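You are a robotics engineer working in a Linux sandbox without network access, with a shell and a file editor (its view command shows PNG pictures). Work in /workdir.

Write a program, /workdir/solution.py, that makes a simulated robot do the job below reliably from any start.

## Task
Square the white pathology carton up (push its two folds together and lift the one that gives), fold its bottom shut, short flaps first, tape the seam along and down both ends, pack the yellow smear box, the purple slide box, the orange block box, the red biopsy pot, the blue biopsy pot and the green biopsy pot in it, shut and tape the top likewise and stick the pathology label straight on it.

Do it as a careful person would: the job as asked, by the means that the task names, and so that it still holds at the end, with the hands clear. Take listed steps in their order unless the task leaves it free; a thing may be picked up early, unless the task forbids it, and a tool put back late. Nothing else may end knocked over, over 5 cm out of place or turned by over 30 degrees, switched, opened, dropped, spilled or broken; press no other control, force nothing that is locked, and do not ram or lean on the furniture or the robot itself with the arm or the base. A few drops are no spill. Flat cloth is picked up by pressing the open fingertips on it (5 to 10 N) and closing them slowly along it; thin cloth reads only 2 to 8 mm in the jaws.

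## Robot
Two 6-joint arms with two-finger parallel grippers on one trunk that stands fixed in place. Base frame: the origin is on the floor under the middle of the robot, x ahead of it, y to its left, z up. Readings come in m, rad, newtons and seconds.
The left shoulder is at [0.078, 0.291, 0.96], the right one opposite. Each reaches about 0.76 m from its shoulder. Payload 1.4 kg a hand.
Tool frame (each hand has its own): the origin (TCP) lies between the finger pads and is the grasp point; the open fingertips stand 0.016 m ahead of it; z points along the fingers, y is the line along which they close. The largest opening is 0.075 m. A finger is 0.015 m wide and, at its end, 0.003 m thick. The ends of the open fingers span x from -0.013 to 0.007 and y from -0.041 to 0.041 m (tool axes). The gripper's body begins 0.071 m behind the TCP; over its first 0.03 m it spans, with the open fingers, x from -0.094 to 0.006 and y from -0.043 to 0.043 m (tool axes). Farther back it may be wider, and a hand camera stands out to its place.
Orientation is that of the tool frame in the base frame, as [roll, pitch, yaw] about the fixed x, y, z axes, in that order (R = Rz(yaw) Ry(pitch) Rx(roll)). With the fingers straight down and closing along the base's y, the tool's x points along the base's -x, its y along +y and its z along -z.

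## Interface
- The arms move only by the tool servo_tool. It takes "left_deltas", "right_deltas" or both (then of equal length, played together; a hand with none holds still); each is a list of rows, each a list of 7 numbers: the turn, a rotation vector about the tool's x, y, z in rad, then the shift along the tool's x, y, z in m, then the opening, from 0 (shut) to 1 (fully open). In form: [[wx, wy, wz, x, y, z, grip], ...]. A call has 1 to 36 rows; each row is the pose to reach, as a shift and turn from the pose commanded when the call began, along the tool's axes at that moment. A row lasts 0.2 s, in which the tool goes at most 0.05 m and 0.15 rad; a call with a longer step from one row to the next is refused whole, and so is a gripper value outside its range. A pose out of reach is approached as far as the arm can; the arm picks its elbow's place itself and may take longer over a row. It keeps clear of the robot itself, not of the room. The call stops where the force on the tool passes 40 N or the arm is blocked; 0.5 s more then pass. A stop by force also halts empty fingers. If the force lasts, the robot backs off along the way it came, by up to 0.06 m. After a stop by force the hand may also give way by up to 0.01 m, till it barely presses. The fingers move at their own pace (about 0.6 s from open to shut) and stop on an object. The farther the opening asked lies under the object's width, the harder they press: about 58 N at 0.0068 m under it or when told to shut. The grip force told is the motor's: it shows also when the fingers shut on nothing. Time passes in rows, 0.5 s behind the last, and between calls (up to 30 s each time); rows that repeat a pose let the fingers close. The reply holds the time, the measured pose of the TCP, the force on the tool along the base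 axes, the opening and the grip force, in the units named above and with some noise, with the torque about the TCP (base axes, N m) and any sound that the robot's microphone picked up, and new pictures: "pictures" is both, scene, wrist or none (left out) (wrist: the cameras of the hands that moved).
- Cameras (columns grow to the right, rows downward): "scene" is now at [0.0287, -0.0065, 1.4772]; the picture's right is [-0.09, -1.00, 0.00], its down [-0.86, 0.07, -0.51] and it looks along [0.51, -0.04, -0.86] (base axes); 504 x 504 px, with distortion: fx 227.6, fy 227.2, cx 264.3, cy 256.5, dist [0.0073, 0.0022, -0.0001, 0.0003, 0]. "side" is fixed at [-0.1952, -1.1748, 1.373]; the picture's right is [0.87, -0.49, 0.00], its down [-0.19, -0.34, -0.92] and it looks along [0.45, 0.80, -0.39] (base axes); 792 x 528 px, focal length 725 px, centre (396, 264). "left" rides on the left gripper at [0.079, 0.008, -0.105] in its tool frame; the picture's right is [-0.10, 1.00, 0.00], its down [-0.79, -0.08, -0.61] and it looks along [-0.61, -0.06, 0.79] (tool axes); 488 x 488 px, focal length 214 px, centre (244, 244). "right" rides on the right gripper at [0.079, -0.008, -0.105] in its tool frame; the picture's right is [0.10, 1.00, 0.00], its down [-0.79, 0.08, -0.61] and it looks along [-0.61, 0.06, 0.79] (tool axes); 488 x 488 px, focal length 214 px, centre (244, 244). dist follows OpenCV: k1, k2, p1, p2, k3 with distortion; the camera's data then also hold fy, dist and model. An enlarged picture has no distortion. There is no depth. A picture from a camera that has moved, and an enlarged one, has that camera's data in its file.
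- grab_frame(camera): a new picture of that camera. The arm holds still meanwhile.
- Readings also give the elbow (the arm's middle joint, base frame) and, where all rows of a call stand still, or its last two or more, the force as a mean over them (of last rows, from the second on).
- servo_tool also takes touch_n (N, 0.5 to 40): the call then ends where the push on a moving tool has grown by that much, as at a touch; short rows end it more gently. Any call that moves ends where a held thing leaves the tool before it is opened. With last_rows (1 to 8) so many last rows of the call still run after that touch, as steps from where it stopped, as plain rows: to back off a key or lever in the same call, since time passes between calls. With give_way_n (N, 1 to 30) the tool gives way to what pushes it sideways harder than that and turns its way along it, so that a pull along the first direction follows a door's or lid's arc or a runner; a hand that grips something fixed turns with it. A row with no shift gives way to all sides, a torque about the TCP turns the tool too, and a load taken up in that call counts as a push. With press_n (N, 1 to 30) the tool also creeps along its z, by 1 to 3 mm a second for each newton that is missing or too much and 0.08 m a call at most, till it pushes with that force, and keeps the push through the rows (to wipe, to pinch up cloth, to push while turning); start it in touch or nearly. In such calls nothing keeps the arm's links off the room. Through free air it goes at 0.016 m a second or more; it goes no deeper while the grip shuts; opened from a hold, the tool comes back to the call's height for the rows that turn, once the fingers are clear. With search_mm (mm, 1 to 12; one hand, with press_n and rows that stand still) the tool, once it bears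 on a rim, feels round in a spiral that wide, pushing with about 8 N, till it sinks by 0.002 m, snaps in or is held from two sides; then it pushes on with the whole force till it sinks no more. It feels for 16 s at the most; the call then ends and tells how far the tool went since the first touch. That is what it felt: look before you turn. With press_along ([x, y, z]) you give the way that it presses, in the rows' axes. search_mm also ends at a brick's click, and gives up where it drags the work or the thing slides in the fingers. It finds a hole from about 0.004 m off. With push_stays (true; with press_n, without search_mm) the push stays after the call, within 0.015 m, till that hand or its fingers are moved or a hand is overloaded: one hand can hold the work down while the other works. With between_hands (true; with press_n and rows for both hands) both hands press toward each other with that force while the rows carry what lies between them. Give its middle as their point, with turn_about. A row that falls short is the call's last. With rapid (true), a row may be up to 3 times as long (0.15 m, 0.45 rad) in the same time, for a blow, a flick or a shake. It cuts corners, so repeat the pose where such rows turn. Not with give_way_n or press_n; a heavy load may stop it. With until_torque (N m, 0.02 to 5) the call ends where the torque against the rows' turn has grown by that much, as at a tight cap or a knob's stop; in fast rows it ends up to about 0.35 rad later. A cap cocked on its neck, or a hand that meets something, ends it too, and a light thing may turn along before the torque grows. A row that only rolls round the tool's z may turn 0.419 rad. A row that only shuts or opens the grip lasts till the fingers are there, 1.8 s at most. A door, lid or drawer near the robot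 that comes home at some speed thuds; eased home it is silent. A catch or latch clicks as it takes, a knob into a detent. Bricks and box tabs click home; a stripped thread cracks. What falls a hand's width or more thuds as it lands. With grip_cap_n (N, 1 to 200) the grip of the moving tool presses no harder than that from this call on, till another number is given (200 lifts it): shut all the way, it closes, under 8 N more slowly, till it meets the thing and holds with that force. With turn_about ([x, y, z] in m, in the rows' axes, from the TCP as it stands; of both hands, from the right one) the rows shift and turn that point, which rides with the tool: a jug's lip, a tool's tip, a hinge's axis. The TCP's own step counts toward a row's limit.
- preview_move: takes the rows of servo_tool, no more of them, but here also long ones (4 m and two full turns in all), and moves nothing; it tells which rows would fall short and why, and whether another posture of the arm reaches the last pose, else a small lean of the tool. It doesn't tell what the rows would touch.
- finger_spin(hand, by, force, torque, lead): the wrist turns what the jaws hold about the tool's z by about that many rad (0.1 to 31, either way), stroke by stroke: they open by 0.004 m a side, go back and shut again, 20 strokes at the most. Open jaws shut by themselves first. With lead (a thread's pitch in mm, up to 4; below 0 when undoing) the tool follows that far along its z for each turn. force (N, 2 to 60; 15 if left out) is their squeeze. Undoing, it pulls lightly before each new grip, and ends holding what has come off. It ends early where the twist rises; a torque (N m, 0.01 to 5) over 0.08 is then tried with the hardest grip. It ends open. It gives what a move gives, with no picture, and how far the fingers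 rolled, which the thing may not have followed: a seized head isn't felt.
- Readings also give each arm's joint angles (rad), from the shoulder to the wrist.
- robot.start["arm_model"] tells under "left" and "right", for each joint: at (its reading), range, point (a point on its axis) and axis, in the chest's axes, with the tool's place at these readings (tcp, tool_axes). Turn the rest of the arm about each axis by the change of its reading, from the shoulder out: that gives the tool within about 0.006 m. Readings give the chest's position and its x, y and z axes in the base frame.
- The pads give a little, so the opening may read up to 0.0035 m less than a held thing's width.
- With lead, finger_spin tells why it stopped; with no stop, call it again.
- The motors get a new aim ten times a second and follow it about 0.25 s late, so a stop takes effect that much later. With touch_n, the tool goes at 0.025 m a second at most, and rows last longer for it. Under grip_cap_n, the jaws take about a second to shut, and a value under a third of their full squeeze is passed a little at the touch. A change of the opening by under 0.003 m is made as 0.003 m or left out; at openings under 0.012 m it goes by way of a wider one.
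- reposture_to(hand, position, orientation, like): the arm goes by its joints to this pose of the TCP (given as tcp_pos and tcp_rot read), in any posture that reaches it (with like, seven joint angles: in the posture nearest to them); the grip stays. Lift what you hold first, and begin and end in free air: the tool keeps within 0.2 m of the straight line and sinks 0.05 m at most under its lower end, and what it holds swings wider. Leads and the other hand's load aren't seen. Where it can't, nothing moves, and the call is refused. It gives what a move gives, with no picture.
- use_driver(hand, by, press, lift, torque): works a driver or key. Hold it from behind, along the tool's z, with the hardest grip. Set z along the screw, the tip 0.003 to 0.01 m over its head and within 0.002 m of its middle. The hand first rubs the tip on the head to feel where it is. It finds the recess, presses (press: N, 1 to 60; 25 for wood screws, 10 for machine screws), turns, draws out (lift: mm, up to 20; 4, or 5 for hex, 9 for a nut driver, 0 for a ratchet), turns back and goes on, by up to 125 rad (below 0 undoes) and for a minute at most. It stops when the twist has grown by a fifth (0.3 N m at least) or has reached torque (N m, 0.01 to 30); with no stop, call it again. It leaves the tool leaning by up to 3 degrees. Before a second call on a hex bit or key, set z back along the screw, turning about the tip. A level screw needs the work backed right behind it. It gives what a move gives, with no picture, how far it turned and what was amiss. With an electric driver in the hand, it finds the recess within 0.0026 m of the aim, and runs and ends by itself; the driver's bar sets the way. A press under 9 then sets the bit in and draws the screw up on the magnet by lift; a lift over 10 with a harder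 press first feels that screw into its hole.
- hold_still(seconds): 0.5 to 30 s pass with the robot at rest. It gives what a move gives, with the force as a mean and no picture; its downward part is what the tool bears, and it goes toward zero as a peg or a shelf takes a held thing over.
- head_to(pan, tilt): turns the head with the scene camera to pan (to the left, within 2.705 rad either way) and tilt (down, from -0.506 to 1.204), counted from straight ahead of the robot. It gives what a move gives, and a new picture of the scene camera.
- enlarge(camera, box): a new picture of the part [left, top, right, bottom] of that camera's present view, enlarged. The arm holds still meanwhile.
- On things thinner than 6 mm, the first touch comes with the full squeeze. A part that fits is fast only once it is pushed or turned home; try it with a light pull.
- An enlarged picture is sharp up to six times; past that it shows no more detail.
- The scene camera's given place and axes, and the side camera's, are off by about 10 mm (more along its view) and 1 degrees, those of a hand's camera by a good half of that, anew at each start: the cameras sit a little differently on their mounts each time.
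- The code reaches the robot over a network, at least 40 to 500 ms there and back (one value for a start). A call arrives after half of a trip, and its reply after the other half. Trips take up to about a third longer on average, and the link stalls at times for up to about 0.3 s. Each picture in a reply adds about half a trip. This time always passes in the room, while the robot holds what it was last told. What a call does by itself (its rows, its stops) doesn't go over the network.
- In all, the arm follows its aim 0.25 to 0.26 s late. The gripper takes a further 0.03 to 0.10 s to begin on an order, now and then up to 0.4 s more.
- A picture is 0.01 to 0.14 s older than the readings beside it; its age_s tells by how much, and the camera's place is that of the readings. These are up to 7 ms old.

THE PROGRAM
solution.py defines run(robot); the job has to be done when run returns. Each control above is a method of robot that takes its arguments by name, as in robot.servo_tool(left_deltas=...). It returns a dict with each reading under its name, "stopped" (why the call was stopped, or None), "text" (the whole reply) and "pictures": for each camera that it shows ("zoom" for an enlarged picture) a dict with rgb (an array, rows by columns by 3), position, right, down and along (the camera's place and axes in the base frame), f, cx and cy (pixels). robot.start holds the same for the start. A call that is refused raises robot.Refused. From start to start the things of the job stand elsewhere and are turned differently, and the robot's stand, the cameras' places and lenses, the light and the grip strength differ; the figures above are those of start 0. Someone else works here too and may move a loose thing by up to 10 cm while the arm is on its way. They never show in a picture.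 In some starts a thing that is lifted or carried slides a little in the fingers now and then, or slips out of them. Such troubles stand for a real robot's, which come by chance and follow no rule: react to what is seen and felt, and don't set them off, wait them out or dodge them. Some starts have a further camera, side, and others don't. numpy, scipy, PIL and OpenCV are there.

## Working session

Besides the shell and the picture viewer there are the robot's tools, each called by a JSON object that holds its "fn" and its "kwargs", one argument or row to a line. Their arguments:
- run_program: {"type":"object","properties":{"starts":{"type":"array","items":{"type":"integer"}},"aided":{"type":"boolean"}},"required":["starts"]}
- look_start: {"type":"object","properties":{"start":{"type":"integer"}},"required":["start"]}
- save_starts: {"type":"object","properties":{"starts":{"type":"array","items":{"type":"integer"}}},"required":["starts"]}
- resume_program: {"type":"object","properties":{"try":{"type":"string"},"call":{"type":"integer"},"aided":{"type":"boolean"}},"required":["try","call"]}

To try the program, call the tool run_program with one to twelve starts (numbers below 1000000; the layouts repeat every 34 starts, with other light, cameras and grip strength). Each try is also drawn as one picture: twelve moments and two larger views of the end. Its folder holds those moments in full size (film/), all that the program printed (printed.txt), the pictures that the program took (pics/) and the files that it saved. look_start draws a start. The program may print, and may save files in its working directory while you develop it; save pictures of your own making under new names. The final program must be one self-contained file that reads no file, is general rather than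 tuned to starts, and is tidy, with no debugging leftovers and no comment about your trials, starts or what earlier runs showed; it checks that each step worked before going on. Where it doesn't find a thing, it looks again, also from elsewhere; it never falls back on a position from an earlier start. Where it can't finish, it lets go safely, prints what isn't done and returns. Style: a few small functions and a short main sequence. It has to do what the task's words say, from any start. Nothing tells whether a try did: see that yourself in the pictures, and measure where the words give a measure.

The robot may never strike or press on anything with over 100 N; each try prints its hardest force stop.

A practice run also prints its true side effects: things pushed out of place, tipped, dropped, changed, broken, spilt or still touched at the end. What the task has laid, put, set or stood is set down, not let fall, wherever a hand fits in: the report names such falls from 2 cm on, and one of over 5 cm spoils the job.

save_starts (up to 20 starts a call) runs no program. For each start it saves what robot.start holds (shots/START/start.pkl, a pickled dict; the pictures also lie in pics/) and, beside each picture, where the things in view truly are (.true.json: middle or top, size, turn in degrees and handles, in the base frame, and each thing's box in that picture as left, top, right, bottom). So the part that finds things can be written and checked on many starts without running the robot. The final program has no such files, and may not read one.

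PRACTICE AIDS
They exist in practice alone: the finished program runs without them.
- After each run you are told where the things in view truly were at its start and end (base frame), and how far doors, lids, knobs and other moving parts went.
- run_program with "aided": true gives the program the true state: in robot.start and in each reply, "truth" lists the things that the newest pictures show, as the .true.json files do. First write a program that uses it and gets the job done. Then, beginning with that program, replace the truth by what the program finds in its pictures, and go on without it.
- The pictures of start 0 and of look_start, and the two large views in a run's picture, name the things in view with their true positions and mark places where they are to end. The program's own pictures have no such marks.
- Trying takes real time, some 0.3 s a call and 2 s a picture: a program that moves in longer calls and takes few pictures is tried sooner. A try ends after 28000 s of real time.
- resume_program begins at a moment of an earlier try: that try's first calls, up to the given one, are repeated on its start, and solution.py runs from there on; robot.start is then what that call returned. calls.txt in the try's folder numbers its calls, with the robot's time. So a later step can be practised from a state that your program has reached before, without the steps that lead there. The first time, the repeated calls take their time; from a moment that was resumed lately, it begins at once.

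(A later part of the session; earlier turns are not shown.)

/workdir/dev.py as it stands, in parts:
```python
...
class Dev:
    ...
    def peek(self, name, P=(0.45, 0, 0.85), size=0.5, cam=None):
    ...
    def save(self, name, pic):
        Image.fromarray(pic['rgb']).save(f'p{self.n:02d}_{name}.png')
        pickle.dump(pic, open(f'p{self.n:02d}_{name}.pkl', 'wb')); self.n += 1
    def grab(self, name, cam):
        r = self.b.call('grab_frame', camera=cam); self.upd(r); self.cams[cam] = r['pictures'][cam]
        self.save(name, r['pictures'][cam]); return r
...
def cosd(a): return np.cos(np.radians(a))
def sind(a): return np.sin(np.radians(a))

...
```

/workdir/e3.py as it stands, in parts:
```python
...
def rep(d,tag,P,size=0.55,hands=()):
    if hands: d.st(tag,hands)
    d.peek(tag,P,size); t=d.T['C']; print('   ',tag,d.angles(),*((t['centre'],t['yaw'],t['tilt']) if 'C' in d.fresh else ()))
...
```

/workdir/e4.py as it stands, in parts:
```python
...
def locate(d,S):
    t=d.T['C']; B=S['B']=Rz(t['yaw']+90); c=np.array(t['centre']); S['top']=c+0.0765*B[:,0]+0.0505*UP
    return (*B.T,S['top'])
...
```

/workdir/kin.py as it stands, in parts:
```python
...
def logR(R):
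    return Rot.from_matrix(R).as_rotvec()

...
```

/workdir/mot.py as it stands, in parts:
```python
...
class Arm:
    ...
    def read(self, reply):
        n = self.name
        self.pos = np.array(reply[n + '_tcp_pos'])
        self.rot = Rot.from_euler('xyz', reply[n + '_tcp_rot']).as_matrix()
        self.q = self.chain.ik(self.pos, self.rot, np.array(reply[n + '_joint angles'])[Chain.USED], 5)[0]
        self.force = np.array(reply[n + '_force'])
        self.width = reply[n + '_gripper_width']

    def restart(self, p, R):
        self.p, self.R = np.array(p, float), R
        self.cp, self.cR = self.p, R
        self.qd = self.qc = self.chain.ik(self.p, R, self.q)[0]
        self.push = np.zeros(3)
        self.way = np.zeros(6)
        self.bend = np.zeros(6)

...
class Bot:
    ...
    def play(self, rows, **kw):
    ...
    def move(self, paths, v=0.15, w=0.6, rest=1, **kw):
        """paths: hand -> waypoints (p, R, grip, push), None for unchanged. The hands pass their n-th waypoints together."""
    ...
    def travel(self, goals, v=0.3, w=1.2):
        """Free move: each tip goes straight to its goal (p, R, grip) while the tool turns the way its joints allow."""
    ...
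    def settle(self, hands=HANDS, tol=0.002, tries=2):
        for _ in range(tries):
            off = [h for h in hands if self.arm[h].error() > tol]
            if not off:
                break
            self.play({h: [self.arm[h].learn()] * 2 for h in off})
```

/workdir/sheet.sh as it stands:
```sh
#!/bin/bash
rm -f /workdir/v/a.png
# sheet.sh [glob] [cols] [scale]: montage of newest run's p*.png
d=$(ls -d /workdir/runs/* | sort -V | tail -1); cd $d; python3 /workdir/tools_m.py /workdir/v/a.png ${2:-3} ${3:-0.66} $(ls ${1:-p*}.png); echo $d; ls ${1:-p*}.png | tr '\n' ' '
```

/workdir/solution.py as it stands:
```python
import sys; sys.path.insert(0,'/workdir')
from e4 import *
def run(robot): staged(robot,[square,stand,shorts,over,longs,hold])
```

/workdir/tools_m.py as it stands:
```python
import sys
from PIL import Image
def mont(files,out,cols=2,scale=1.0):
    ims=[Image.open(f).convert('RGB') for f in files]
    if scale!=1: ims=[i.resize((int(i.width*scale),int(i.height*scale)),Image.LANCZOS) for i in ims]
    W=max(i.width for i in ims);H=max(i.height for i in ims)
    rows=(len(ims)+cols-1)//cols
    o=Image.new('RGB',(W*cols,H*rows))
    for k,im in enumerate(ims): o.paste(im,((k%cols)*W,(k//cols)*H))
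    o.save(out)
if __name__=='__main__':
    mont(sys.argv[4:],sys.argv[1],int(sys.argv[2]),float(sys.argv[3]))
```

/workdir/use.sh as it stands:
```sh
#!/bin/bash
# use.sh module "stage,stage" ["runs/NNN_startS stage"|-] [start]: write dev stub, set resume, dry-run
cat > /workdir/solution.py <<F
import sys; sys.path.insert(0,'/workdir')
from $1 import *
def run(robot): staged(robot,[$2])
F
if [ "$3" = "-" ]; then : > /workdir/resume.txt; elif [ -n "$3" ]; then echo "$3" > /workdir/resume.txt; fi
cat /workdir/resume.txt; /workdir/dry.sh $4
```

View /workdir/start0/pics/000_scene.png

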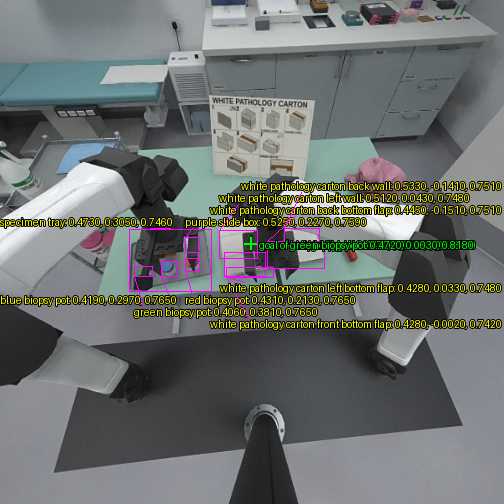

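```bash
cd /workdir; ls runs/053_start31 runs/053_start31/film runs/017_start31; cat runs/053_start31/printed.txt; cat e2.py | head -30; cat dry.sh
```

```text
runs/017_start31:
calls.txt
film
film.png
p00_put.pkl
p00_put.png
p01_lift.pkl
p01_lift.png
p02_lift.pkl
p02_lift.png
p03_lift.pkl
p03_lift.png
p04_lift.pkl
p04_lift.png
p05_lift.pkl
p05_lift.png
pics
printed.txt
solution.py

runs/053_start31:
calls.txt
ck_hold.pkl
ck_longs.pkl
film
film.png
p00_f90.pkl
p00_f90.png
p01_frest.pkl
p01_frest.png
p02_n30.pkl
p02_n30.png
p03_n90.pkl
p03_n90.png
p04_nrest.pkl
p04_nrest.png
p05_h1.pkl
p05_h1.png
p06_h2.pkl
p06_h2.png
p07_h3.pkl
p07_h3.png
pics
printed.txt
solution.py

runs/053_start31/film:
00_190s.png
01_201s.png
02_201s.png
03_212s.png
04_223s.png
05_223s.png
06_235s.png
07_235s.png
08_248s.png
09_262s.png
10_262s.png
11_270s.png
f90 | l [424 20 926] e[9 -2 2] r[0 -2 1] F[-3 3 -3] | r [320 -36 894] e[-2 -3 -4] r[-1 1 0] F[-1 -1 2] 
    f90 bbf=91 bw=91 fbf=2 ftf=1 lbf=98 lw=89 rbf=95 [0.35, -0.038, 0.866] -70.0 90
    frest bbf=52 bw=90 fbf=2 lbf=98 lw=90 rbf=95 rw=90 [0.35, -0.037, 0.866] -70.0 90
n30 | l [503 29 898] e[2 0 0] r[0 -1 -1] F[-5 0 0] | r [371 -40 973] e[-3 -1 2] r[0 0 1] F[7 3 -3] 
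    n30 bbf=52 btf=1 bw=93 fbf=21 lbf=98 lw=87 rbf=95 [0.347, -0.038, 0.87] -68.0 91
n90 | l [504 29 900] e[3 1 2] r[0 -2 -1] F[-9 -2 -3] | r [394 -30 934] e[-14 -4 10] r[-1 1 1] F[12 4 -18] 
    n90 bbf=52 btf=4 bw=93 fbf=73 lbf=98 lw=87 rbf=95 [0.357, -0.043, 0.866] -64.0 90
    nrest bbf=52 bw=93 fbf=38 lbf=98 lw=87 rbf=95 rw=87 [0.364, -0.04, 0.866] -65.0 90
== done longs call 138 t 254.3
h1 | l [408 43 942] e[0 -4 1] r[-1 1 0] F[0 0 -7] 
    h1 bbf=74 bw=92 fbf=63 lbf=98 ltf=0 lw=88 rbf=95 [0.366, -0.038, 0.866] -66.0 90
h2 | l [407 45 924] e[-1 -2 -3] r[0 2 0] F[0 0 -14] 
    h2 bbf=90 bw=93 fbf=88 lbf=98 ltf=0 lw=87 rbf=95 [0.368, -0.037, 0.866] -66.0 90
h3 | l [404 46 917] e[-4 -1 -10] r[0 3 0] F[-1 1 -18] 
    h3 bbf=90 bw=93 fbf=88 lbf=98 ltf=0 lw=87 rbf=95 [0.368, -0.036, 0.866] -66.0 90
== done hold call 148 t 269.4
from e1 import *
SIDES=(('left',-1),('right',1))
def both(b,ps,**k): return b.move({h:[p[h] for p in ps] for h in HANDS},**k)
def raise_up(b,d,S,M,c,yaw1,c1,psi0=68,psi1=2):
    """lying tube, M=[X right, Y forward, Z up], c centre -> stands at c1 (xy) with its near end up"""
    for h in HANDS: b.arm[h].tip=np.zeros(3)
    def hands(M,g,psi,grip,push=0):
        X,Y,Z=M.T; z=sind(psi)*Y-cosd(psi)*Z
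        return {h:(g+s*0.1105*X,frame(z,-cosd(psi)*Y-sind(psi)*Z),grip,-push*UP) for h,s in SIDES}
    X,Y,Z=M.T; g=c-0.118*Y
    both(b,[hands(M,g-0.06*Y+0.12*UP,45,1),hands(M,g-0.05*Y,psi0,1)]); b.settle()
    both(b,[hands(M,g,psi0,1)],v=0.08); b.settle(); d.st('at'); d.peek('at',c,0.6)
    both(b,[hands(M,g,psi0,0)],rest=7,grip_cap_n=15); d.st('gripped'); print([b.arm[h].width for h in HANDS],b.last['left_grip_force'])
    f=[]
    for dz in (0.05,0.03):
        both(b,[hands(M,g+dz*UP,psi0,0)],v=0.04,rest=3); f.append([b.arm[h].force[2] for h in HANDS]); d.st('weigh')
    print('w',np.mean(f,0)); d.peek('lift',c,0.6); print(d.angles(),d.T['C'])
    M1=Rz(yaw1); w=logR(M1@M.T); g1=np.r_[c1,0.74+0.1265+0.118]
    def arc(al): return np.array([-0.2445*cosd(al)+0.078*sind(al),0.2445*sind(al)+0.078*cosd(al)])
    def point(al):
        y,z=arc(al)-arc(90); return g1+y*M1[:,1]+z*UP
    turn=psi0-psi1; path=[]
    for t in np.linspace(0,1,8)[1:]:
        p=g+(point(turn)-g)*t; p[2]=point(turn*t)[2]+0.02
        path.append(hands(rotv(w*t)@M,p,psi0-turn*t,0))
    both(b,path,v=0.1,w=0.5); d.st('turned'); d.peek('turned',np.r_[c1,0.87],0.6); print(d.angles(),d.T['C'])
    both(b,[hands(M1,point(turn),psi1,0,1)],v=0.04,grip_cap_n=4,rest=4)
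    both(b,[hands(M1,point(al),psi1+(al-turn)*0.3,0,2) for al in np.linspace(turn,90,5)],v=0.05); d.st('level'); d.peek('level',np.r_[c1,0.87],0.6); print(d.angles(),d.T['C'])
    psi=psi1+(90-turn)*0.3
    both(b,[hands(M1,g1,psi,0.6)],rest=3,grip_cap_n=200)
#!/bin/bash
mkdir -p /tmp/dry; cd /tmp/dry; python3 -c "
import sys; sys.path.insert(0,'/workdir')
import solution,dev,pickle
st=pickle.load(open('/workdir/shots/${1:-31}/start.pkl','rb'))
if open('/workdir/resume.txt').read().split(): st['time']=9
else:
    import json,glob; st['truth']=[t for f in glob.glob('/workdir/shots/${1:-31}/pics/*.true.json') for t in json.load(open(f))['things']]
solution.run(dev.Fake(st))" 2>&1 | grep -E "Error|STEP|== done|line [0-9]+, in" | grep -v -E "mot.py|dev.py|<string>|solution.py"
```

View /workdir/runs/017_start31/p00_put.png

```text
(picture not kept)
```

View /workdir/runs/053_start31/film.png

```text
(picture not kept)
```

View /workdir/runs/017_start31/p01_lift.png

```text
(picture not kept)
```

```bash
cd /workdir; cat > e5.py <<'E'
from e4 import *
ROLLER=np.array([0.2345,-0.034,0.002]); TB=np.diag([1.,-1,-1]); GX=0.04
def gunturn(b,d,S):
    a=b.arm['right']; a.tip=np.zeros(3)
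    g=d.T['red tape gun']; H=np.array(g['handles'][0]); M=Rz(g['yaw']); S['gun0']=H,M; print(g)
    P=H+M@[0.03,0,0]
    b.travel({'right':(P+0.08*UP,M@DOWN,1)}); b.move({'right':[(P+0.03*UP,)]}); b.settle(['right']); b.go('right',P,v=0.06); b.settle(['right'])
    b.go('right',g=0,rest=4,grip_cap_n=200); a.load=(4.1,np.array([-0.087,0.01,0]))
    M1=Rz(62); P1=P+M@[0.06,0,0]-M1@[0.06,0,0]+[0,0.03,0]
    b.move({'right':[(P+0.03*UP,),(P1+0.03*UP,M1@DOWN),(P1+0.004*UP,)]},v=0.08); a.load=(0,np.zeros(3)); b.go('right',P1); b.go('right',g=0.8,rest=3)
    b.go('right',P1+0.07*UP)
    b.travel({'right':(P1+0.07*UP,M1@TB,0.8)})
    d.peek('put',P1+M1@[0.08,0,0],0.5,'scene'); print(d.T['red tape gun'])
def gunup(b,d,S):
    a=b.arm['right']; g=d.T['red tape gun']
    M=Rz(g['yaw']); P=np.array(g['handles'][0])+M@[GX,0,0]; S['gun1']=P,M
    b.move({'right':[(P+0.03*UP,M@TB)]}); b.settle(['right']); b.go('right',P,v=0.06); b.settle(['right']); b.go('right',g=0,rest=4); a.load=(4.1,np.array([0.077,-0.01,0]))
    b.go('right',P+0.12*UP,v=0.08)
    U,V,Z,top=locate(d,S)
    R=gunR(S['B'],0); tip=TB@(ROLLER-[GX,0,0])
    b.travel({'right':(top-0.17*V-0.04*Z-R@tip,R,0)},v=0.15,w=0.6); a.tip=tip; b.settle(['right']); rep(d,'ready',top-0.1*V+0.05*Z,0.6,['right']); print(d.T['red tape gun'])
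def gunR(B,phi):
    U,V,Z=B.T; return np.column_stack([-Z,-V,-U])@Rz(phi)@TB
def tape1(b,d,S):
    U,V,Z,top=locate(d,S); h='right'; R=gunR(S['B'],0); E=top-0.112*V+0.003*Z; r=0.0125
    def snd():
        t=b.last['text']; print('   sound:',[l for l in t.split('\n') if 'sound' in l or 'hear' in l])
    b.move({h:[(E-(r+0.01)*V-0.05*Z,R)]},v=0.05); b.settle([h])
    b.move({h:[(E-r*V-0.05*Z,),(None,None,None,5*V)]},v=0.03,rest=4); snd(); rep(d,'touch',E,0.3,[h])
    b.move({h:[(E-r*V-0.02*Z,)]},v=0.03); snd(); rep(d,'up',E,0.3,[h])
    b.move({h:[(E+r*(-cosd(a)*V+sind(a)*Z),R,0,6*(cosd(a)*V-sind(a)*Z)) for a in (0,30,60,90)]},v=0.03); snd(); rep(d,'edge',E,0.3,[h])
    b.move({h:[(E+r*Z,R,0,-10*Z),(E+r*Z+0.08*V,)]},v=0.03); snd(); rep(d,'top',E,0.3,[h]); d.peek('top',E,0.3,'scene'); print(sorted(d.T))
E
./use.sh e5 "hold,gunturn,gunup,tape1" "runs/053_start31 hold"
```

```text
runs/053_start31 hold
  File "/workdir/e5.py", line 5, in gunturn
KeyError: 'red tape gun'
```

```bash
cd /workdir; python3 - <<'E'
s=open('e5.py').read()
s=s.replace("""    g=d.T['red tape gun']; H=""","""    d.grab('s','scene'); d.peek('g',[0.35,-0.38,0.77],0.5,'scene')
    g=d.T.get('red tape gun',{'handles':[[0.286,-0.384,0.769]],'yaw':-8}); H=""")
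s=s.replace("print(d.T['red tape gun'])\ndef gunup","d.T.setdefault('red tape gun',{'handles':[P1-M1@[0.03,0,0]],'yaw':62}); print(d.T['red tape gun'])\ndef gunup")
open('e5.py','w').write(s)
E
./use.sh e5 "hold,gunturn,gunup,tape1" "runs/053_start31 hold"
```

```text
runs/053_start31 hold
== done gunturn call 161 t 269.4
== done gunup call 168 t 269.4
== done tape1 call 178 t 269.4
```

{"fn": "resume_program", "kwargs": {
  "try": "runs/053_start31",
  "call": 148,
  "aided": true
}}

```text
start 31: the program ran to its end; ended at 337 s after 42 calls; force stops 0; side effects: lab carton back bottom is still touched; lab carton front bottom is still touched; lab gun is still touched; picture: runs/054_start31/film.png
truly, at the start (base frame, m): white pathology carton middle [0.418, -0.034, 0.742], turned -77.0 degrees; yellow smear box middle [0.347, 0.215, 0.755], turned 24.0 degrees; white pathology carton inside top [0.375, -0.044, 0.818], turned -77.0 degrees; purple slide box middle [0.283, 0.373, 0.759], turned 25.0 degrees; orange block box middle [0.315, 0.294, 0.761], turned 18.0 degrees; red biopsy pot middle [0.371, 0.408, 0.765], turned 22.0 degrees; blue biopsy pot middle [0.403, 0.33, 0.765], turned 22.0 degrees; green biopsy pot middle [0.435, 0.251, 0.765], turned 22.0 degrees; pathology label middle [0.34, -0.571, 0.815], turned -72.0 degrees; specimen tray middle [0.352, 0.309, 0.746], turned 22.0 degrees; white pathology carton left bottom flap middle [0.328, -0.019, 0.748], turned to 0.0 degrees (shut 90.0, open 0.0); white pathology carton front bottom flap middle [0.332, -0.054, 0.742], turned to 0.0 degrees (shut 90.0, open 0.0); white pathology carton left wall middle [0.41, 0.0, 0.748], turned to 2.0 degrees (shut 90.0, open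 0.0); white pathology carton back bottom flap middle [0.366, -0.2, 0.751], turned to 0.0 degrees (shut 90.0, open 0.0); white pathology carton back wall middle [0.453, -0.18, 0.751], turned to 178.0 degrees (shut 90.0, open 0.0); white pathology carton left top flap middle [0.493, 0.02, 0.748], turned to 0.0 degrees (shut 90.0, open 0.0)
truly, at the end (base frame, m): white pathology carton middle [0.376, -0.032, 0.866], turned -66.0 degrees; yellow smear box middle [0.347, 0.215, 0.755], turned 24.0 degrees; white pathology carton inside top [0.446, -0.001, 0.911], turned -66.0 degrees; purple slide box middle [0.283, 0.373, 0.759], turned 25.0 degrees; orange block box middle [0.315, 0.294, 0.761], turned 18.0 degrees; red biopsy pot middle [0.371, 0.408, 0.765], turned 22.0 degrees; blue biopsy pot middle [0.403, 0.33, 0.765], turned 22.0 degrees; green biopsy pot middle [0.435, 0.251, 0.765], turned 22.0 degrees; pathology label middle [0.34, -0.571, 0.815], turned -72.0 degrees; white pathology carton left bottom flap middle [0.416, 0.063, 0.908], turned to 97.5 degrees (shut 90.0, open 0.0); white pathology carton left wall middle [0.402, 0.098, 0.866], turned to 87.4 degrees (shut 90.0, open 0.0); white pathology carton front bottom flap middle [0.411, -0.017, 0.917], turned to 90.5 degrees (shut 90.0, open 0.0); red tape gun middle [0.462, -0.154, 0.966], turned -127.0 degrees; white pathology carton back bottom flap middle [0.484, 0.008, 0.916], turned to 90.5 degrees (shut 90.0, open 0.0); white pathology carton right bottom flap middle [0.478, -0.071, 0.91], turned to 95.2 degrees (shut 90.0, open 0.0); white pathology carton back wall middle [0.519, 0.024, 0.866], turned to 92.6 degrees (shut 90.0, open 0.0)
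truly, parts that move: white pathology carton left bottom flap turns from 90 (shut) to 0 (open) degrees: 0 at the start, 0 to 105.6 on the way, 97.5 at the end; white pathology carton front bottom flap turns from 90 (shut) to 0 (open) degrees: 0 at the start, -1.4 to 90.5 on the way, 90.5 at the end; white pathology carton left wall turns from 90 (shut) to 0 (open) degrees: 2 at the start, 2 to 90.2 on the way, 87.4 at the end; white pathology carton back bottom flap turns from 90 (shut) to 0 (open) degrees: 0 at the start, -1.1 to 90.6 on the way, 90.5 at the end; white pathology carton back wall turns from 90 (shut) to 0 (open) degrees: 178 at the start, 89.8 to 178 on the way, 92.6 at the end; white pathology carton left top flap turns from 90 (shut) to 0 (open) degrees: 0 at the start, 0 to 0 on the way, 0 at the end; white pathology carton right bottom flap turns from 90 (shut) to 0 (open) degrees: 106.1 at the start, 95.2 to 106.1 on the way, 95.2 at the end; white pathology carton right wall turns from 90 (shut) to 0 (open) degrees: 87.3 at the start, 87.3 to 90.2 on the way, 87.4 at the end
{'handles': [[0.286, -0.384, 0.769]], 'yaw': -8}
{'name': 'red tape gun', 'centre': [0.36, -0.356, 0.769], 'size': [0.307, 0.125, 0.058], 'yaw': 61.0, 'tilt': 0, 'foot_top_z': [0.74, 0.798], 'handles': [[0.33, -0.447, 0.769]]}
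== done gunturn call 165 t 296.1
ready | r [510 -160 878] e[1 0 1] r[0 0 0] F[-1 -1 4] 
    ready bbf=90 bw=93 fbf=90 lbf=98 lw=87 rbf=95 [0.375, -0.033, 0.866] -66.0 90
{'name': 'red tape gun', 'centre': [0.532, -0.201, 1.019], 'size': [0.307, 0.125, 0.058], 'yaw': 45.0, 'tilt': 93, 'foot_top_z': [0.863, 1.174], 'handles': [[0.521, -0.188, 1.112]]}
== done gunup call 178 t 316.9
   sound: ['heard: rip']
touch | r [499 -117 872] e[4 -1 3] r[0 -1 0] F[-6 4 4] 
    touch bbf=90 bw=93 fbf=90 lbf=98 lw=87 rbf=95 [0.375, -0.033, 0.866] -66.0 90
   sound: []
up | r [482 -123 877] e[-14 -7 -23] r[-2 4 -1] F[-8 3 7] 
    up bbf=90 bw=93 fbf=90 lbf=98 lw=87 rbf=95 [0.375, -0.033, 0.866] -66.0 90
   sound: ['heard: rip']
edge | r [443 -141 864] e[-47 -37 -68] r[-7 12 -2] F[1 2 5] 
    edge bbf=90 bw=93 fbf=90 lbf=98 lw=87 rbf=95 [0.375, -0.033, 0.866] -66.0 90
   sound: ['heard: snap']
top | r [400 -151 833] e[-58 -120 -99] r[-21 16 -8] F[4 9 2] 
    top bbf=90 bw=93 fbf=90 lbf=98 lw=87 rbf=95 [0.376, -0.032, 0.866] -66.0 90
['C', 'C back bottom flap', 'C back top flap', 'C back wall', 'C front bottom flap', 'C front top flap', 'C inside', 'C left bottom flap', 'C left top flap', 'C left wall', 'C right bottom flap', 'C right top flap', 'C right wall', 'blue biopsy pot', 'green biopsy pot', 'orange block box', 'pathology label', 'purple slide box', 'red biopsy pot', 'red tape gun', 'specimen tray', 'yellow smear box']
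== done tape1 call 190 t 335.4
```

```bash
cd /workdir; ./sheet.sh "p0[2-8]*" 3 0.66
```

```text
/workdir/runs/054_start31
p02_put.png p03_ready.png p04_touch.png p05_up.png p06_edge.png p07_top.png p08_top.png 
```

View /workdir/v/a.png

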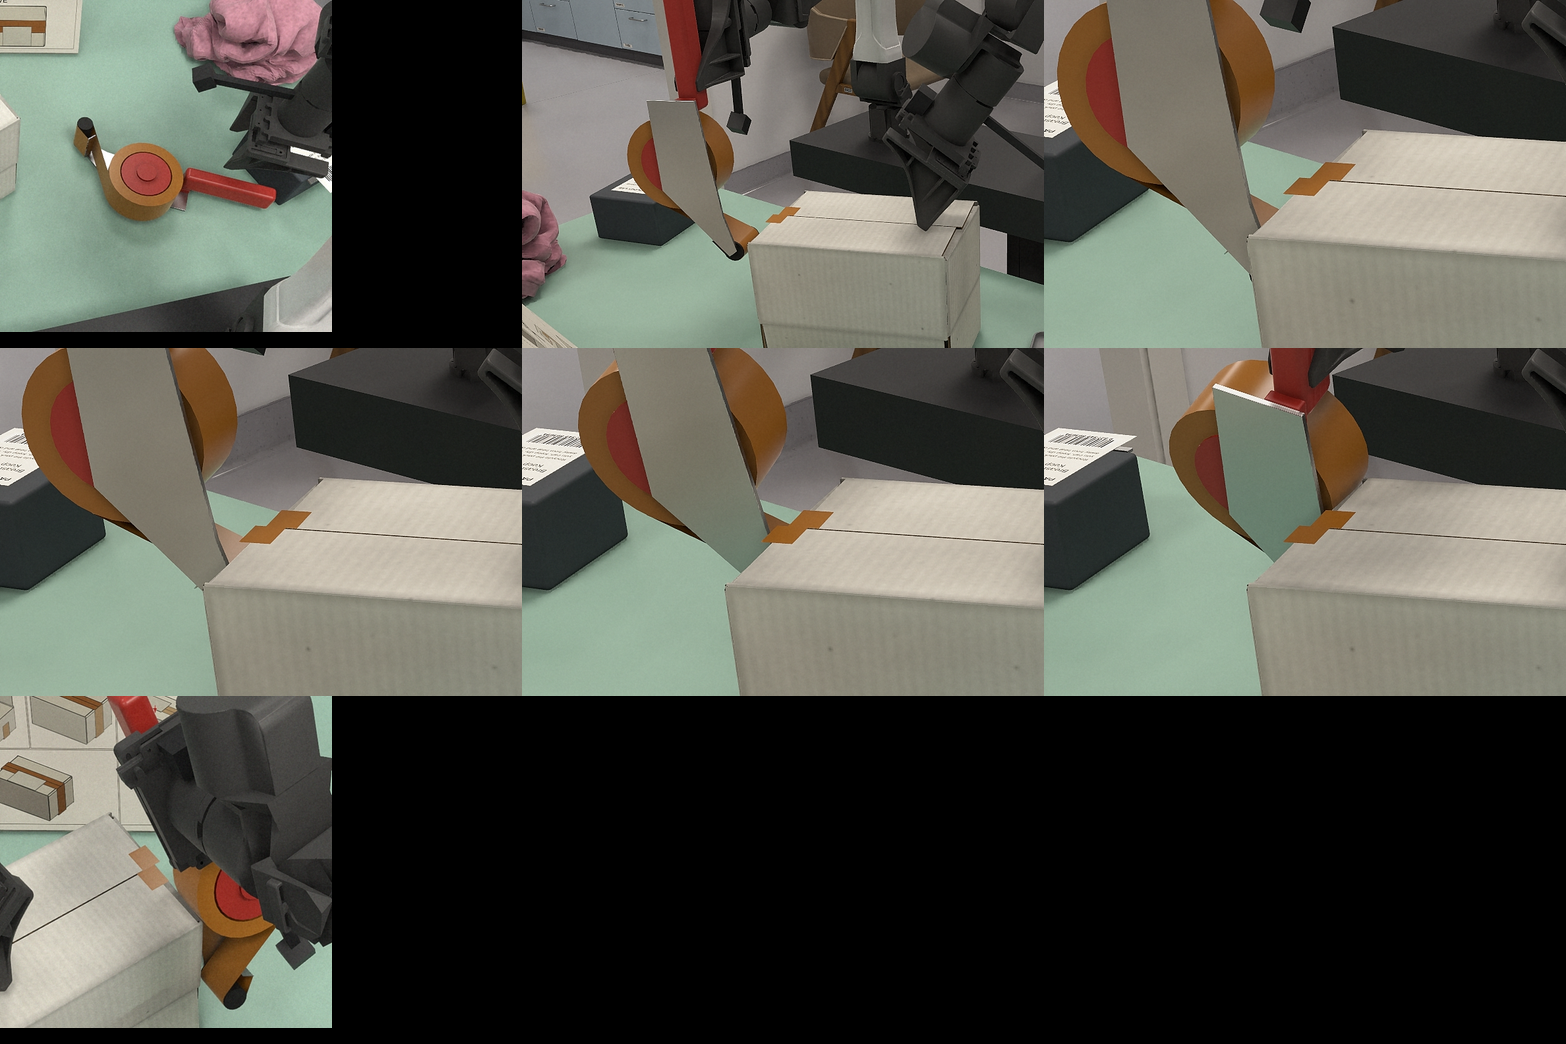

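```bash
cd /workdir
cat >> e5.py <<'E'
def gunup(b,d,S):
    a=b.arm['right']; g=d.T['red tape gun']
    M=Rz(g['yaw']); P=np.array(g['handles'][0])+M@[GX,0,0]; S['gun1']=P,M
    b.move({'right':[(P+0.03*UP,M@TB)]}); b.settle(['right']); b.go('right',P,v=0.06); b.settle(['right']); b.go('right',g=0,rest=4); a.load=(4.1,np.array([0.077,-0.01,0]))
    b.go('right',P+0.12*UP,v=0.08)
    U,V,Z,top=locate(d,S)
    R=gunR(S['B'],0); a.tip=TB@(ROLLER-[GX,0,0])
    b.travel({'right':(top-0.24*V+0.0*Z,R,0)},v=0.15,w=0.6); b.go('right',top-0.15*V-0.05*Z,v=0.08); b.settle(['right']); rep(d,'ready',top-0.1*V+0.05*Z,0.6,['right']); print(d.T['red tape gun'])
def stiffness(a):
    J=a.chain.jac(a.q); r=a.rot@a.tip
    Jt=J[:3]+np.cross(J[3:].T,r).T
    return np.linalg.inv(Jt/STIFF@Jt.T)
def heard(b): return ' '.join(l[7:] for l in b.last['text'].split('\n') if l.startswith('heard'))
def follow(b,d,S,h,path,tol=0.005,most=15):
    """path of (p,R,n,N): n into the surface"""
    a=b.arm[h]; B=S['B']; S.setdefault('drag',np.zeros(3))
    for p,R,n,N in path:
        side=B[:,0]; t=np.cross(side,n); F=np.column_stack([side,t,n])
        for k in range(4):
            b.move({h:[(p,R,0,F@S['drag']+N*n)]},v=0.04,rest=0)
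            off=a.goal-a.at; f=a.push+stiffness(a)@off
            print('  ',ii((a.at-S['top'])@B*1000),'off',ii(off@F*1000),'f',np.round(f@F,1),'r',ii(np.degrees(logR(a.rot@a.R.T))@B),heard(b))
            e=off@F; e[2]=0
            S['drag']=np.clip(S['drag']+0.7*(stiffness(a)@F@e)@F*[1,1,0],-most,most)
            if np.linalg.norm(e)<tol: break
def tape1(b,d,S):
    U,V,Z,top=locate(d,S); h='right'; R=gunR(S['B'],0); E=top-0.112*V+0.003*Z; r=0.0125
    follow(b,d,S,h,[(E-r*V-0.05*Z,R,V,N) for N in (0,3)]); rep(d,'touch',E,0.3)
    follow(b,d,S,h,[(E-r*V-z*Z,R,V,3) for z in (0.035,0.02,0.005)]); rep(d,'up',E,0.3); d.peek('up',E,0.25,'scene')
    follow(b,d,S,h,[(E+r*(-cosd(a)*V+sind(a)*Z),R,cosd(a)*V-sind(a)*Z,3) for a in (30,60,90)]); rep(d,'edge',E,0.3)
    follow(b,d,S,h,[(E+r*Z+v*V,R,-Z,5) for v in (0.015,0.03,0.05,0.07,0.09)]); rep(d,'top',E,0.3); d.peek('top',E,0.3,'scene')
E
./use.sh e5 "gunturn,gunup,tape1" "runs/054_start31 gunturn"
```

```text
runs/054_start31 gunturn
== done gunup call 173 t 296.1
== done tape1 call 192 t 296.1
```

{"fn": "resume_program", "kwargs": {
  "try": "runs/054_start31",
  "call": 165,
  "aided": true
}}

```text
start 31: the program ran to its end; ended at 376 s after 67 calls; force stops 0; side effects: lab carton back bottom is still touched; lab gun is still touched; picture: runs/055_start31/film.png
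truly, at the start (base frame, m): white pathology carton middle [0.418, -0.034, 0.742], turned -77.0 degrees; yellow smear box middle [0.347, 0.215, 0.755], turned 24.0 degrees; white pathology carton inside top [0.375, -0.044, 0.818], turned -77.0 degrees; purple slide box middle [0.283, 0.373, 0.759], turned 25.0 degrees; orange block box middle [0.315, 0.294, 0.761], turned 18.0 degrees; red biopsy pot middle [0.371, 0.408, 0.765], turned 22.0 degrees; blue biopsy pot middle [0.403, 0.33, 0.765], turned 22.0 degrees; green biopsy pot middle [0.435, 0.251, 0.765], turned 22.0 degrees; pathology label middle [0.34, -0.571, 0.815], turned -72.0 degrees; specimen tray middle [0.352, 0.309, 0.746], turned 22.0 degrees; white pathology carton left bottom flap middle [0.328, -0.019, 0.748], turned to 0.0 degrees (shut 90.0, open 0.0); white pathology carton front bottom flap middle [0.332, -0.054, 0.742], turned to 0.0 degrees (shut 90.0, open 0.0); white pathology carton left wall middle [0.41, 0.0, 0.748], turned to 2.0 degrees (shut 90.0, open 0.0); white pathology carton back bottom flap middle [0.366, -0.2, 0.751], turned to 0.0 degrees (shut 90.0, open 0.0); white pathology carton back wall middle [0.453, -0.18, 0.751], turned to 178.0 degrees (shut 90.0, open 0.0); white pathology carton left top flap middle [0.493, 0.02, 0.748], turned to 0.0 degrees (shut 90.0, open 0.0)
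truly, at the end (base frame, m): white pathology carton middle [0.374, -0.034, 0.866], turned -66.0 degrees; yellow smear box middle [0.347, 0.215, 0.755], turned 24.0 degrees; white pathology carton inside top [0.444, -0.003, 0.911], turned -66.0 degrees; purple slide box middle [0.283, 0.373, 0.759], turned 25.0 degrees; orange block box middle [0.315, 0.294, 0.761], turned 18.0 degrees; red biopsy pot middle [0.371, 0.408, 0.765], turned 22.0 degrees; blue biopsy pot middle [0.403, 0.33, 0.765], turned 22.0 degrees; green biopsy pot middle [0.435, 0.251, 0.765], turned 22.0 degrees; pathology label middle [0.34, -0.571, 0.815], turned -72.0 degrees; white pathology carton left bottom flap middle [0.414, 0.061, 0.908], turned to 97.5 degrees (shut 90.0, open 0.0); white pathology carton left wall middle [0.4, 0.096, 0.866], turned to 87.6 degrees (shut 90.0, open 0.0); white pathology carton front bottom flap middle [0.409, -0.019, 0.917], turned to 90.5 degrees (shut 90.0, open 0.0); red tape gun middle [0.474, -0.064, 1.072], turned 17.0 degrees; white pathology carton back bottom flap middle [0.482, 0.007, 0.917], turned to 90.5 degrees (shut 90.0, open 0.0); white pathology carton back wall middle [0.517, 0.022, 0.866], turned to 92.4 degrees (shut 90.0, open 0.0); white pathology carton right bottom flap middle [0.476, -0.073, 0.909], turned to 95.3 degrees (shut 90.0, open 0.0)
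truly, parts that move: white pathology carton left bottom flap turns from 90 (shut) to 0 (open) degrees: 0 at the start, 0 to 97.5 on the way, 97.5 at the end; white pathology carton front bottom flap turns from 90 (shut) to 0 (open) degrees: 0 at the start, 0 to 90.5 on the way, 90.5 at the end; white pathology carton left wall turns from 90 (shut) to 0 (open) degrees: 2 at the start, 2 to 87.6 on the way, 87.6 at the end; white pathology carton back bottom flap turns from 90 (shut) to 0 (open) degrees: 0 at the start, 0 to 90.5 on the way, 90.5 at the end; white pathology carton back wall turns from 90 (shut) to 0 (open) degrees: 178 at the start, 92.4 to 178 on the way, 92.4 at the end; white pathology carton left top flap turns from 90 (shut) to 0 (open) degrees: 0 at the start, 0 to 0 on the way, 0 at the end; white pathology carton right bottom flap turns from 90 (shut) to 0 (open) degrees: 95.2 at the start, 95.2 to 95.3 on the way, 95.3 at the end
 3.1] r [-1 -2 -1] 
   [4 -129 -25] off [-4 -7 4] f [-1.2 -0.2  3.5] r [0 0 -1] 
   [1 -129 -27] off [-1 -5 4] f [-0.  -1.3  3.5] r [0 1 -1] 
   [-7 -129 -30] off [7 13 4] f [-2.5  2.   3.2] r [0 3 -1] 
   [-7 -129 -25] off [7 8 4] f [-1.5  1.6  3.4] r [0 3 -1] 
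   [-7 -129 -24] off [7 7 4] f [-0.7  1.5  3.5] r [0 3 -1] 
   [-5 -129 -20] off [5 3 4] f [0.8 0.5 3.6] r [0 2 -1] 
   [7 -129 7] off [-7 -9 5] f [-0.9  0.8  3.3] r [0 -1 -1] 
   [8 -129 8] off [-8 -10 4] f [-1.5  0.6  3.3] r [0 -1 -1] 
   [7 -129 8] off [-7 -10 4] f [-1.5 -0.   3.3] r [0 -1 -1] 
   [6 -128 8] off [-6 -10 4] f [-1.4 -0.7  3.3] r [0 -1 -1] 
    up bbf=90 bw=92 fbf=88 lbf=98 lw=88 rbf=95 [0.371, -0.035, 0.866] -66.0 90
   [-19 -128 -14] off [19 22 -7] f [-0.9  1.6  2.6] r [0 5 -1] 
   [-19 -128 -13] off [19 22 -6] f [1.  2.  2.7] r [0 5 -1] 
   [-13 -129 -6] off [13 16 -2] f [3.1 1.5 3.3] r [0 4 -1] 
   [-1 -129 7] off [1 5 4] f [3.1 1.5 3.4] r [0 2 -1] 
   [9 -112 23] off [-9 -10 5] f [0.4 1.4 2.3] r [1 -1 0] rip
   [6 -99 24] off [-6 -22 -1] f [-2.2  0.2  1.8] r [3 -1 1] 
   [2 -100 23] off [-2 -21 -1] f [-1.2 -1.2  3.1] r [3 0 1] 
   [2 -102 23] off [-2 -18 0] f [-0.2 -2.5  3.4] r [3 0 1] 
   [-7 -132 10] off [7 20 -6] f [ 2.  -0.1  4.1] r [-3 3 -2] 
   [-12 -131 6] off [12 19 -10] f [5.8 1.3 4.2] r [-3 4 -2] 
   [13 -123 31] off [-13 11 15] f [5.9 1.7 3.2] r [-1 -2 -2] 
   [3 -116 21] off [-3 4 6] f [2.6 1.5 3.9] r [0 0 -1] 
    edge bbf=90 bw=92 fbf=89 lbf=98 lw=88 rbf=95 [0.372, -0.035, 0.866] -66.0 90
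   [1 -112 20] off [-1 15 4] f [2.6 2.7 6.7] r [-1 0 -2] 
   [1 -111 20] off [-1 14 4] f [2.7 3.6 6.7] r [-1 0 -2] 
   [1 -106 20] off [-1 9 5] f [2.8 4.  6.8] r [-1 0 -1] 
   [-2 -75 20] off [2 -22 5] f [1.7 1.8 6. ] r [3 0 1] rip
   [-4 -60 20] off [4 -22 5] f [1.7 0.4 6.4] r [3 1 2] rip
   [-3 -61 20] off [3 -21 5] f [ 1.4 -1.   6.3] r [3 1 2] 
   [-2 -75 20] off [2 -7 5] f [ 2.  -1.1  7. ] r [1 0 0] 
   [-2 -78 20] off [2 -4 4] f [ 2.4 -1.2  7.1] r [1 0 0] 
   [2 -76 21] off [-2 14 5] f [ 2.  -0.   6.7] r [-2 0 -2] rip
   [2 -75 21] off [-2 13 5] f [1.6 0.8 6.6] r [-2 0 -2] 
   [2 -73 21] off [-2 11 5] f [1.3 1.4 6.7] r [-2 0 -1] rip
   [1 -67 21] off [-1 5 5] f [1.2 1.6 6.7] r [-1 0 -1] 
   [1 -37 21] off [-1 -5 6] f [0.4 1.  6.3] r [-1 0 1] rip
   [1 -37 21] off [-1 -5 6] f [-0.6  0.5  6.1] r [-1 0 1] 
   [-1 -19 21] off [1 -3 6] f [-0.   0.5  7.1] r [-1 0 1] rip
    top bbf=90 bw=92 fbf=90 lbf=98 lw=88 rbf=95 [0.374, -0.034, 0.866] -66.0 90
== done tape1 call 232 t 374.5
```

```bash
cd /workdir; ./sheet.sh "p*" 3 0.66
```

```text
/workdir/runs/055_start31
p00_ready.png p01_touch.png p02_up.png p03_up.png p04_edge.png p05_top.png p06_top.png 
```

View /workdir/v/a.png

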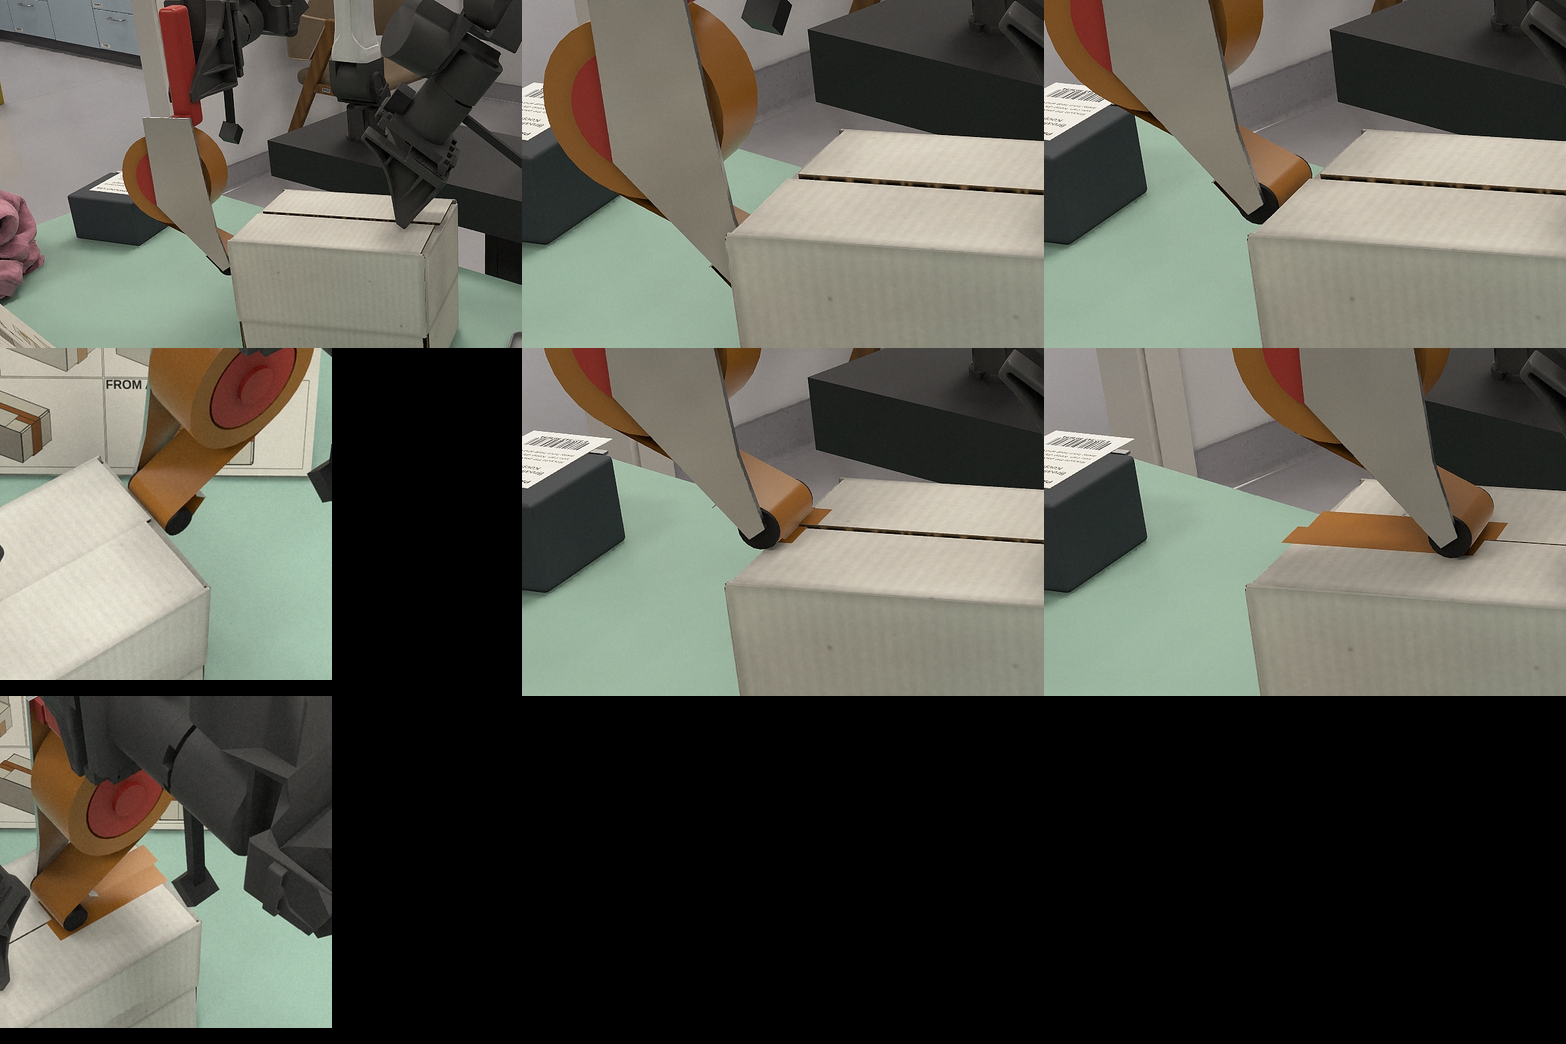

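```bash
cd /workdir; head -16 runs/055_start31/printed.txt; python3 -c "
from PIL import Image
a=Image.open('runs/055_start31/p03_up.png').crop((130,130,400,400)).resize((540,540),Image.LANCZOS)
b=Image.open('runs/055_start31/p06_top.png').crop((100,180,370,450)).resize((540,540),Image.LANCZOS)
c=Image.new('RGB',(1080,540)); c.paste(a,(0,0)); c.paste(b,(540,0)); c.save('v/a.png')"; grep -n -i -E "heard|rip" runs/054_start31/calls.txt | head; sed -n 170,180p runs/054_start31/calls.txt
```

```text
ready | r [502 -143 867] e[1 -1 0] r[0 0 0] F[1 1 4] 
    ready bbf=90 bw=92 fbf=88 lbf=98 lw=88 rbf=95 [0.371, -0.035, 0.866] -66.0 90
{'name': 'red tape gun', 'centre': [0.524, -0.186, 1.0], 'size': [0.307, 0.125, 0.058], 'yaw': 41.0, 'tilt': 92, 'foot_top_z': [0.845, 1.155], 'handles': [[0.513, -0.173, 1.094]]}
== done gunup call 179 t 319.3
   [-7 -131 -56] off [7 9 7] f [0.2 0.7 0.6] r [0 2 -1] 
   [-6 -131 -53] off [6 6 7] f [1.3 0.2 0.8] r [0 2 -1] 
   [-6 -131 -53] off [6 6 7] f [ 2.2 -0.1  0.8] r [-1 1 -1] 
   [-6 -131 -52] off [6 5 7] f [ 3.  -0.4  0.8] r [-1 1 -1] 
   [-6 -129 -52] off [6 5 5] f [ 4.2 -1.   3.6] r [0 1 -1] 
   [-5 -129 -52] off [5 5 5] f [ 5.2 -1.4  3.6] r [0 1 -1] 
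   [-5 -129 -52] off [5 5 5] f [ 6.1 -1.9  3.6] r [0 1 -1] 
   [-2 -129 -48] off [2 1 5] f [ 6.2 -1.9  3.5] r [0 0 -1] 
    touch bbf=90 bw=92 fbf=88 lbf=98 lw=88 rbf=95 [0.371, -0.035, 0.866] -66.0 90
   [25 -131 -6] off [-25 -26 6] f [-1.8  1.   2.9] r [-1 -5 -1] 
   [14 -129 -18] off [-14 -14 5] f [-3.   1.4  3.1] r [-1 -2 -1] 
   [4 -129 -25] off [-4 -7 4] f [-1.2 -0.2  3.5] r [0 0 -1] 
170 303.1 s servo_tool
171 304.3 s servo_tool
172 306.5 s servo_tool
173 309.0 s servo_tool
174 312.1 s servo_tool
175 314.5 s servo_tool
176 315.7 s servo_tool
177 316.9 s servo_tool
178 317.3 s enlarge
179 319.4 s servo_tool
180 320.6 s servo_tool
```

View /workdir/v/a.png

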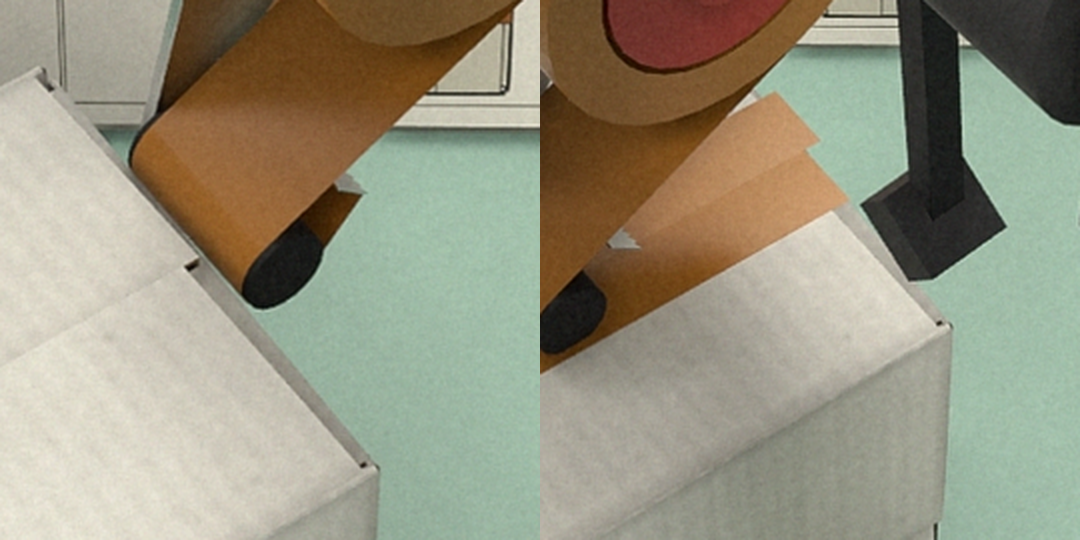

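```bash
cd /workdir
cat >> e5.py <<'E'
def wiggle(b,d,S):
    a=b.arm['right']; print('leads',a.lead)
    U,V,Z=S['B'].T; b.go('right',a.goal-0.05*V)
    def test(h):
        a=b.arm[h]; q0=a.qd.copy(); out=[]
        for dq in (0.05,0.08,0.02,-0.05,-0.08,0):
            qc=q0+a.bend+dq*np.array([-1,1,1,1,1,1])
            b.play({h:[(*a.chain.fk(qc),a.grip)]*2}); print(dq,ii((qc-a.bend-a.q)*1000))
        print('bend',ii(a.bend*1000))
    test('right')
    a.restart(a.pos,a.rot); b.go('right',a.goal+0.03*Z-0.05*V,gunR(S['B'],40)); test('right')
E
./use.sh e5 "gunup,wiggle" "runs/055_start31 gunup"
```

```text
runs/055_start31 gunup
== done wiggle call 193 t 319.3
```

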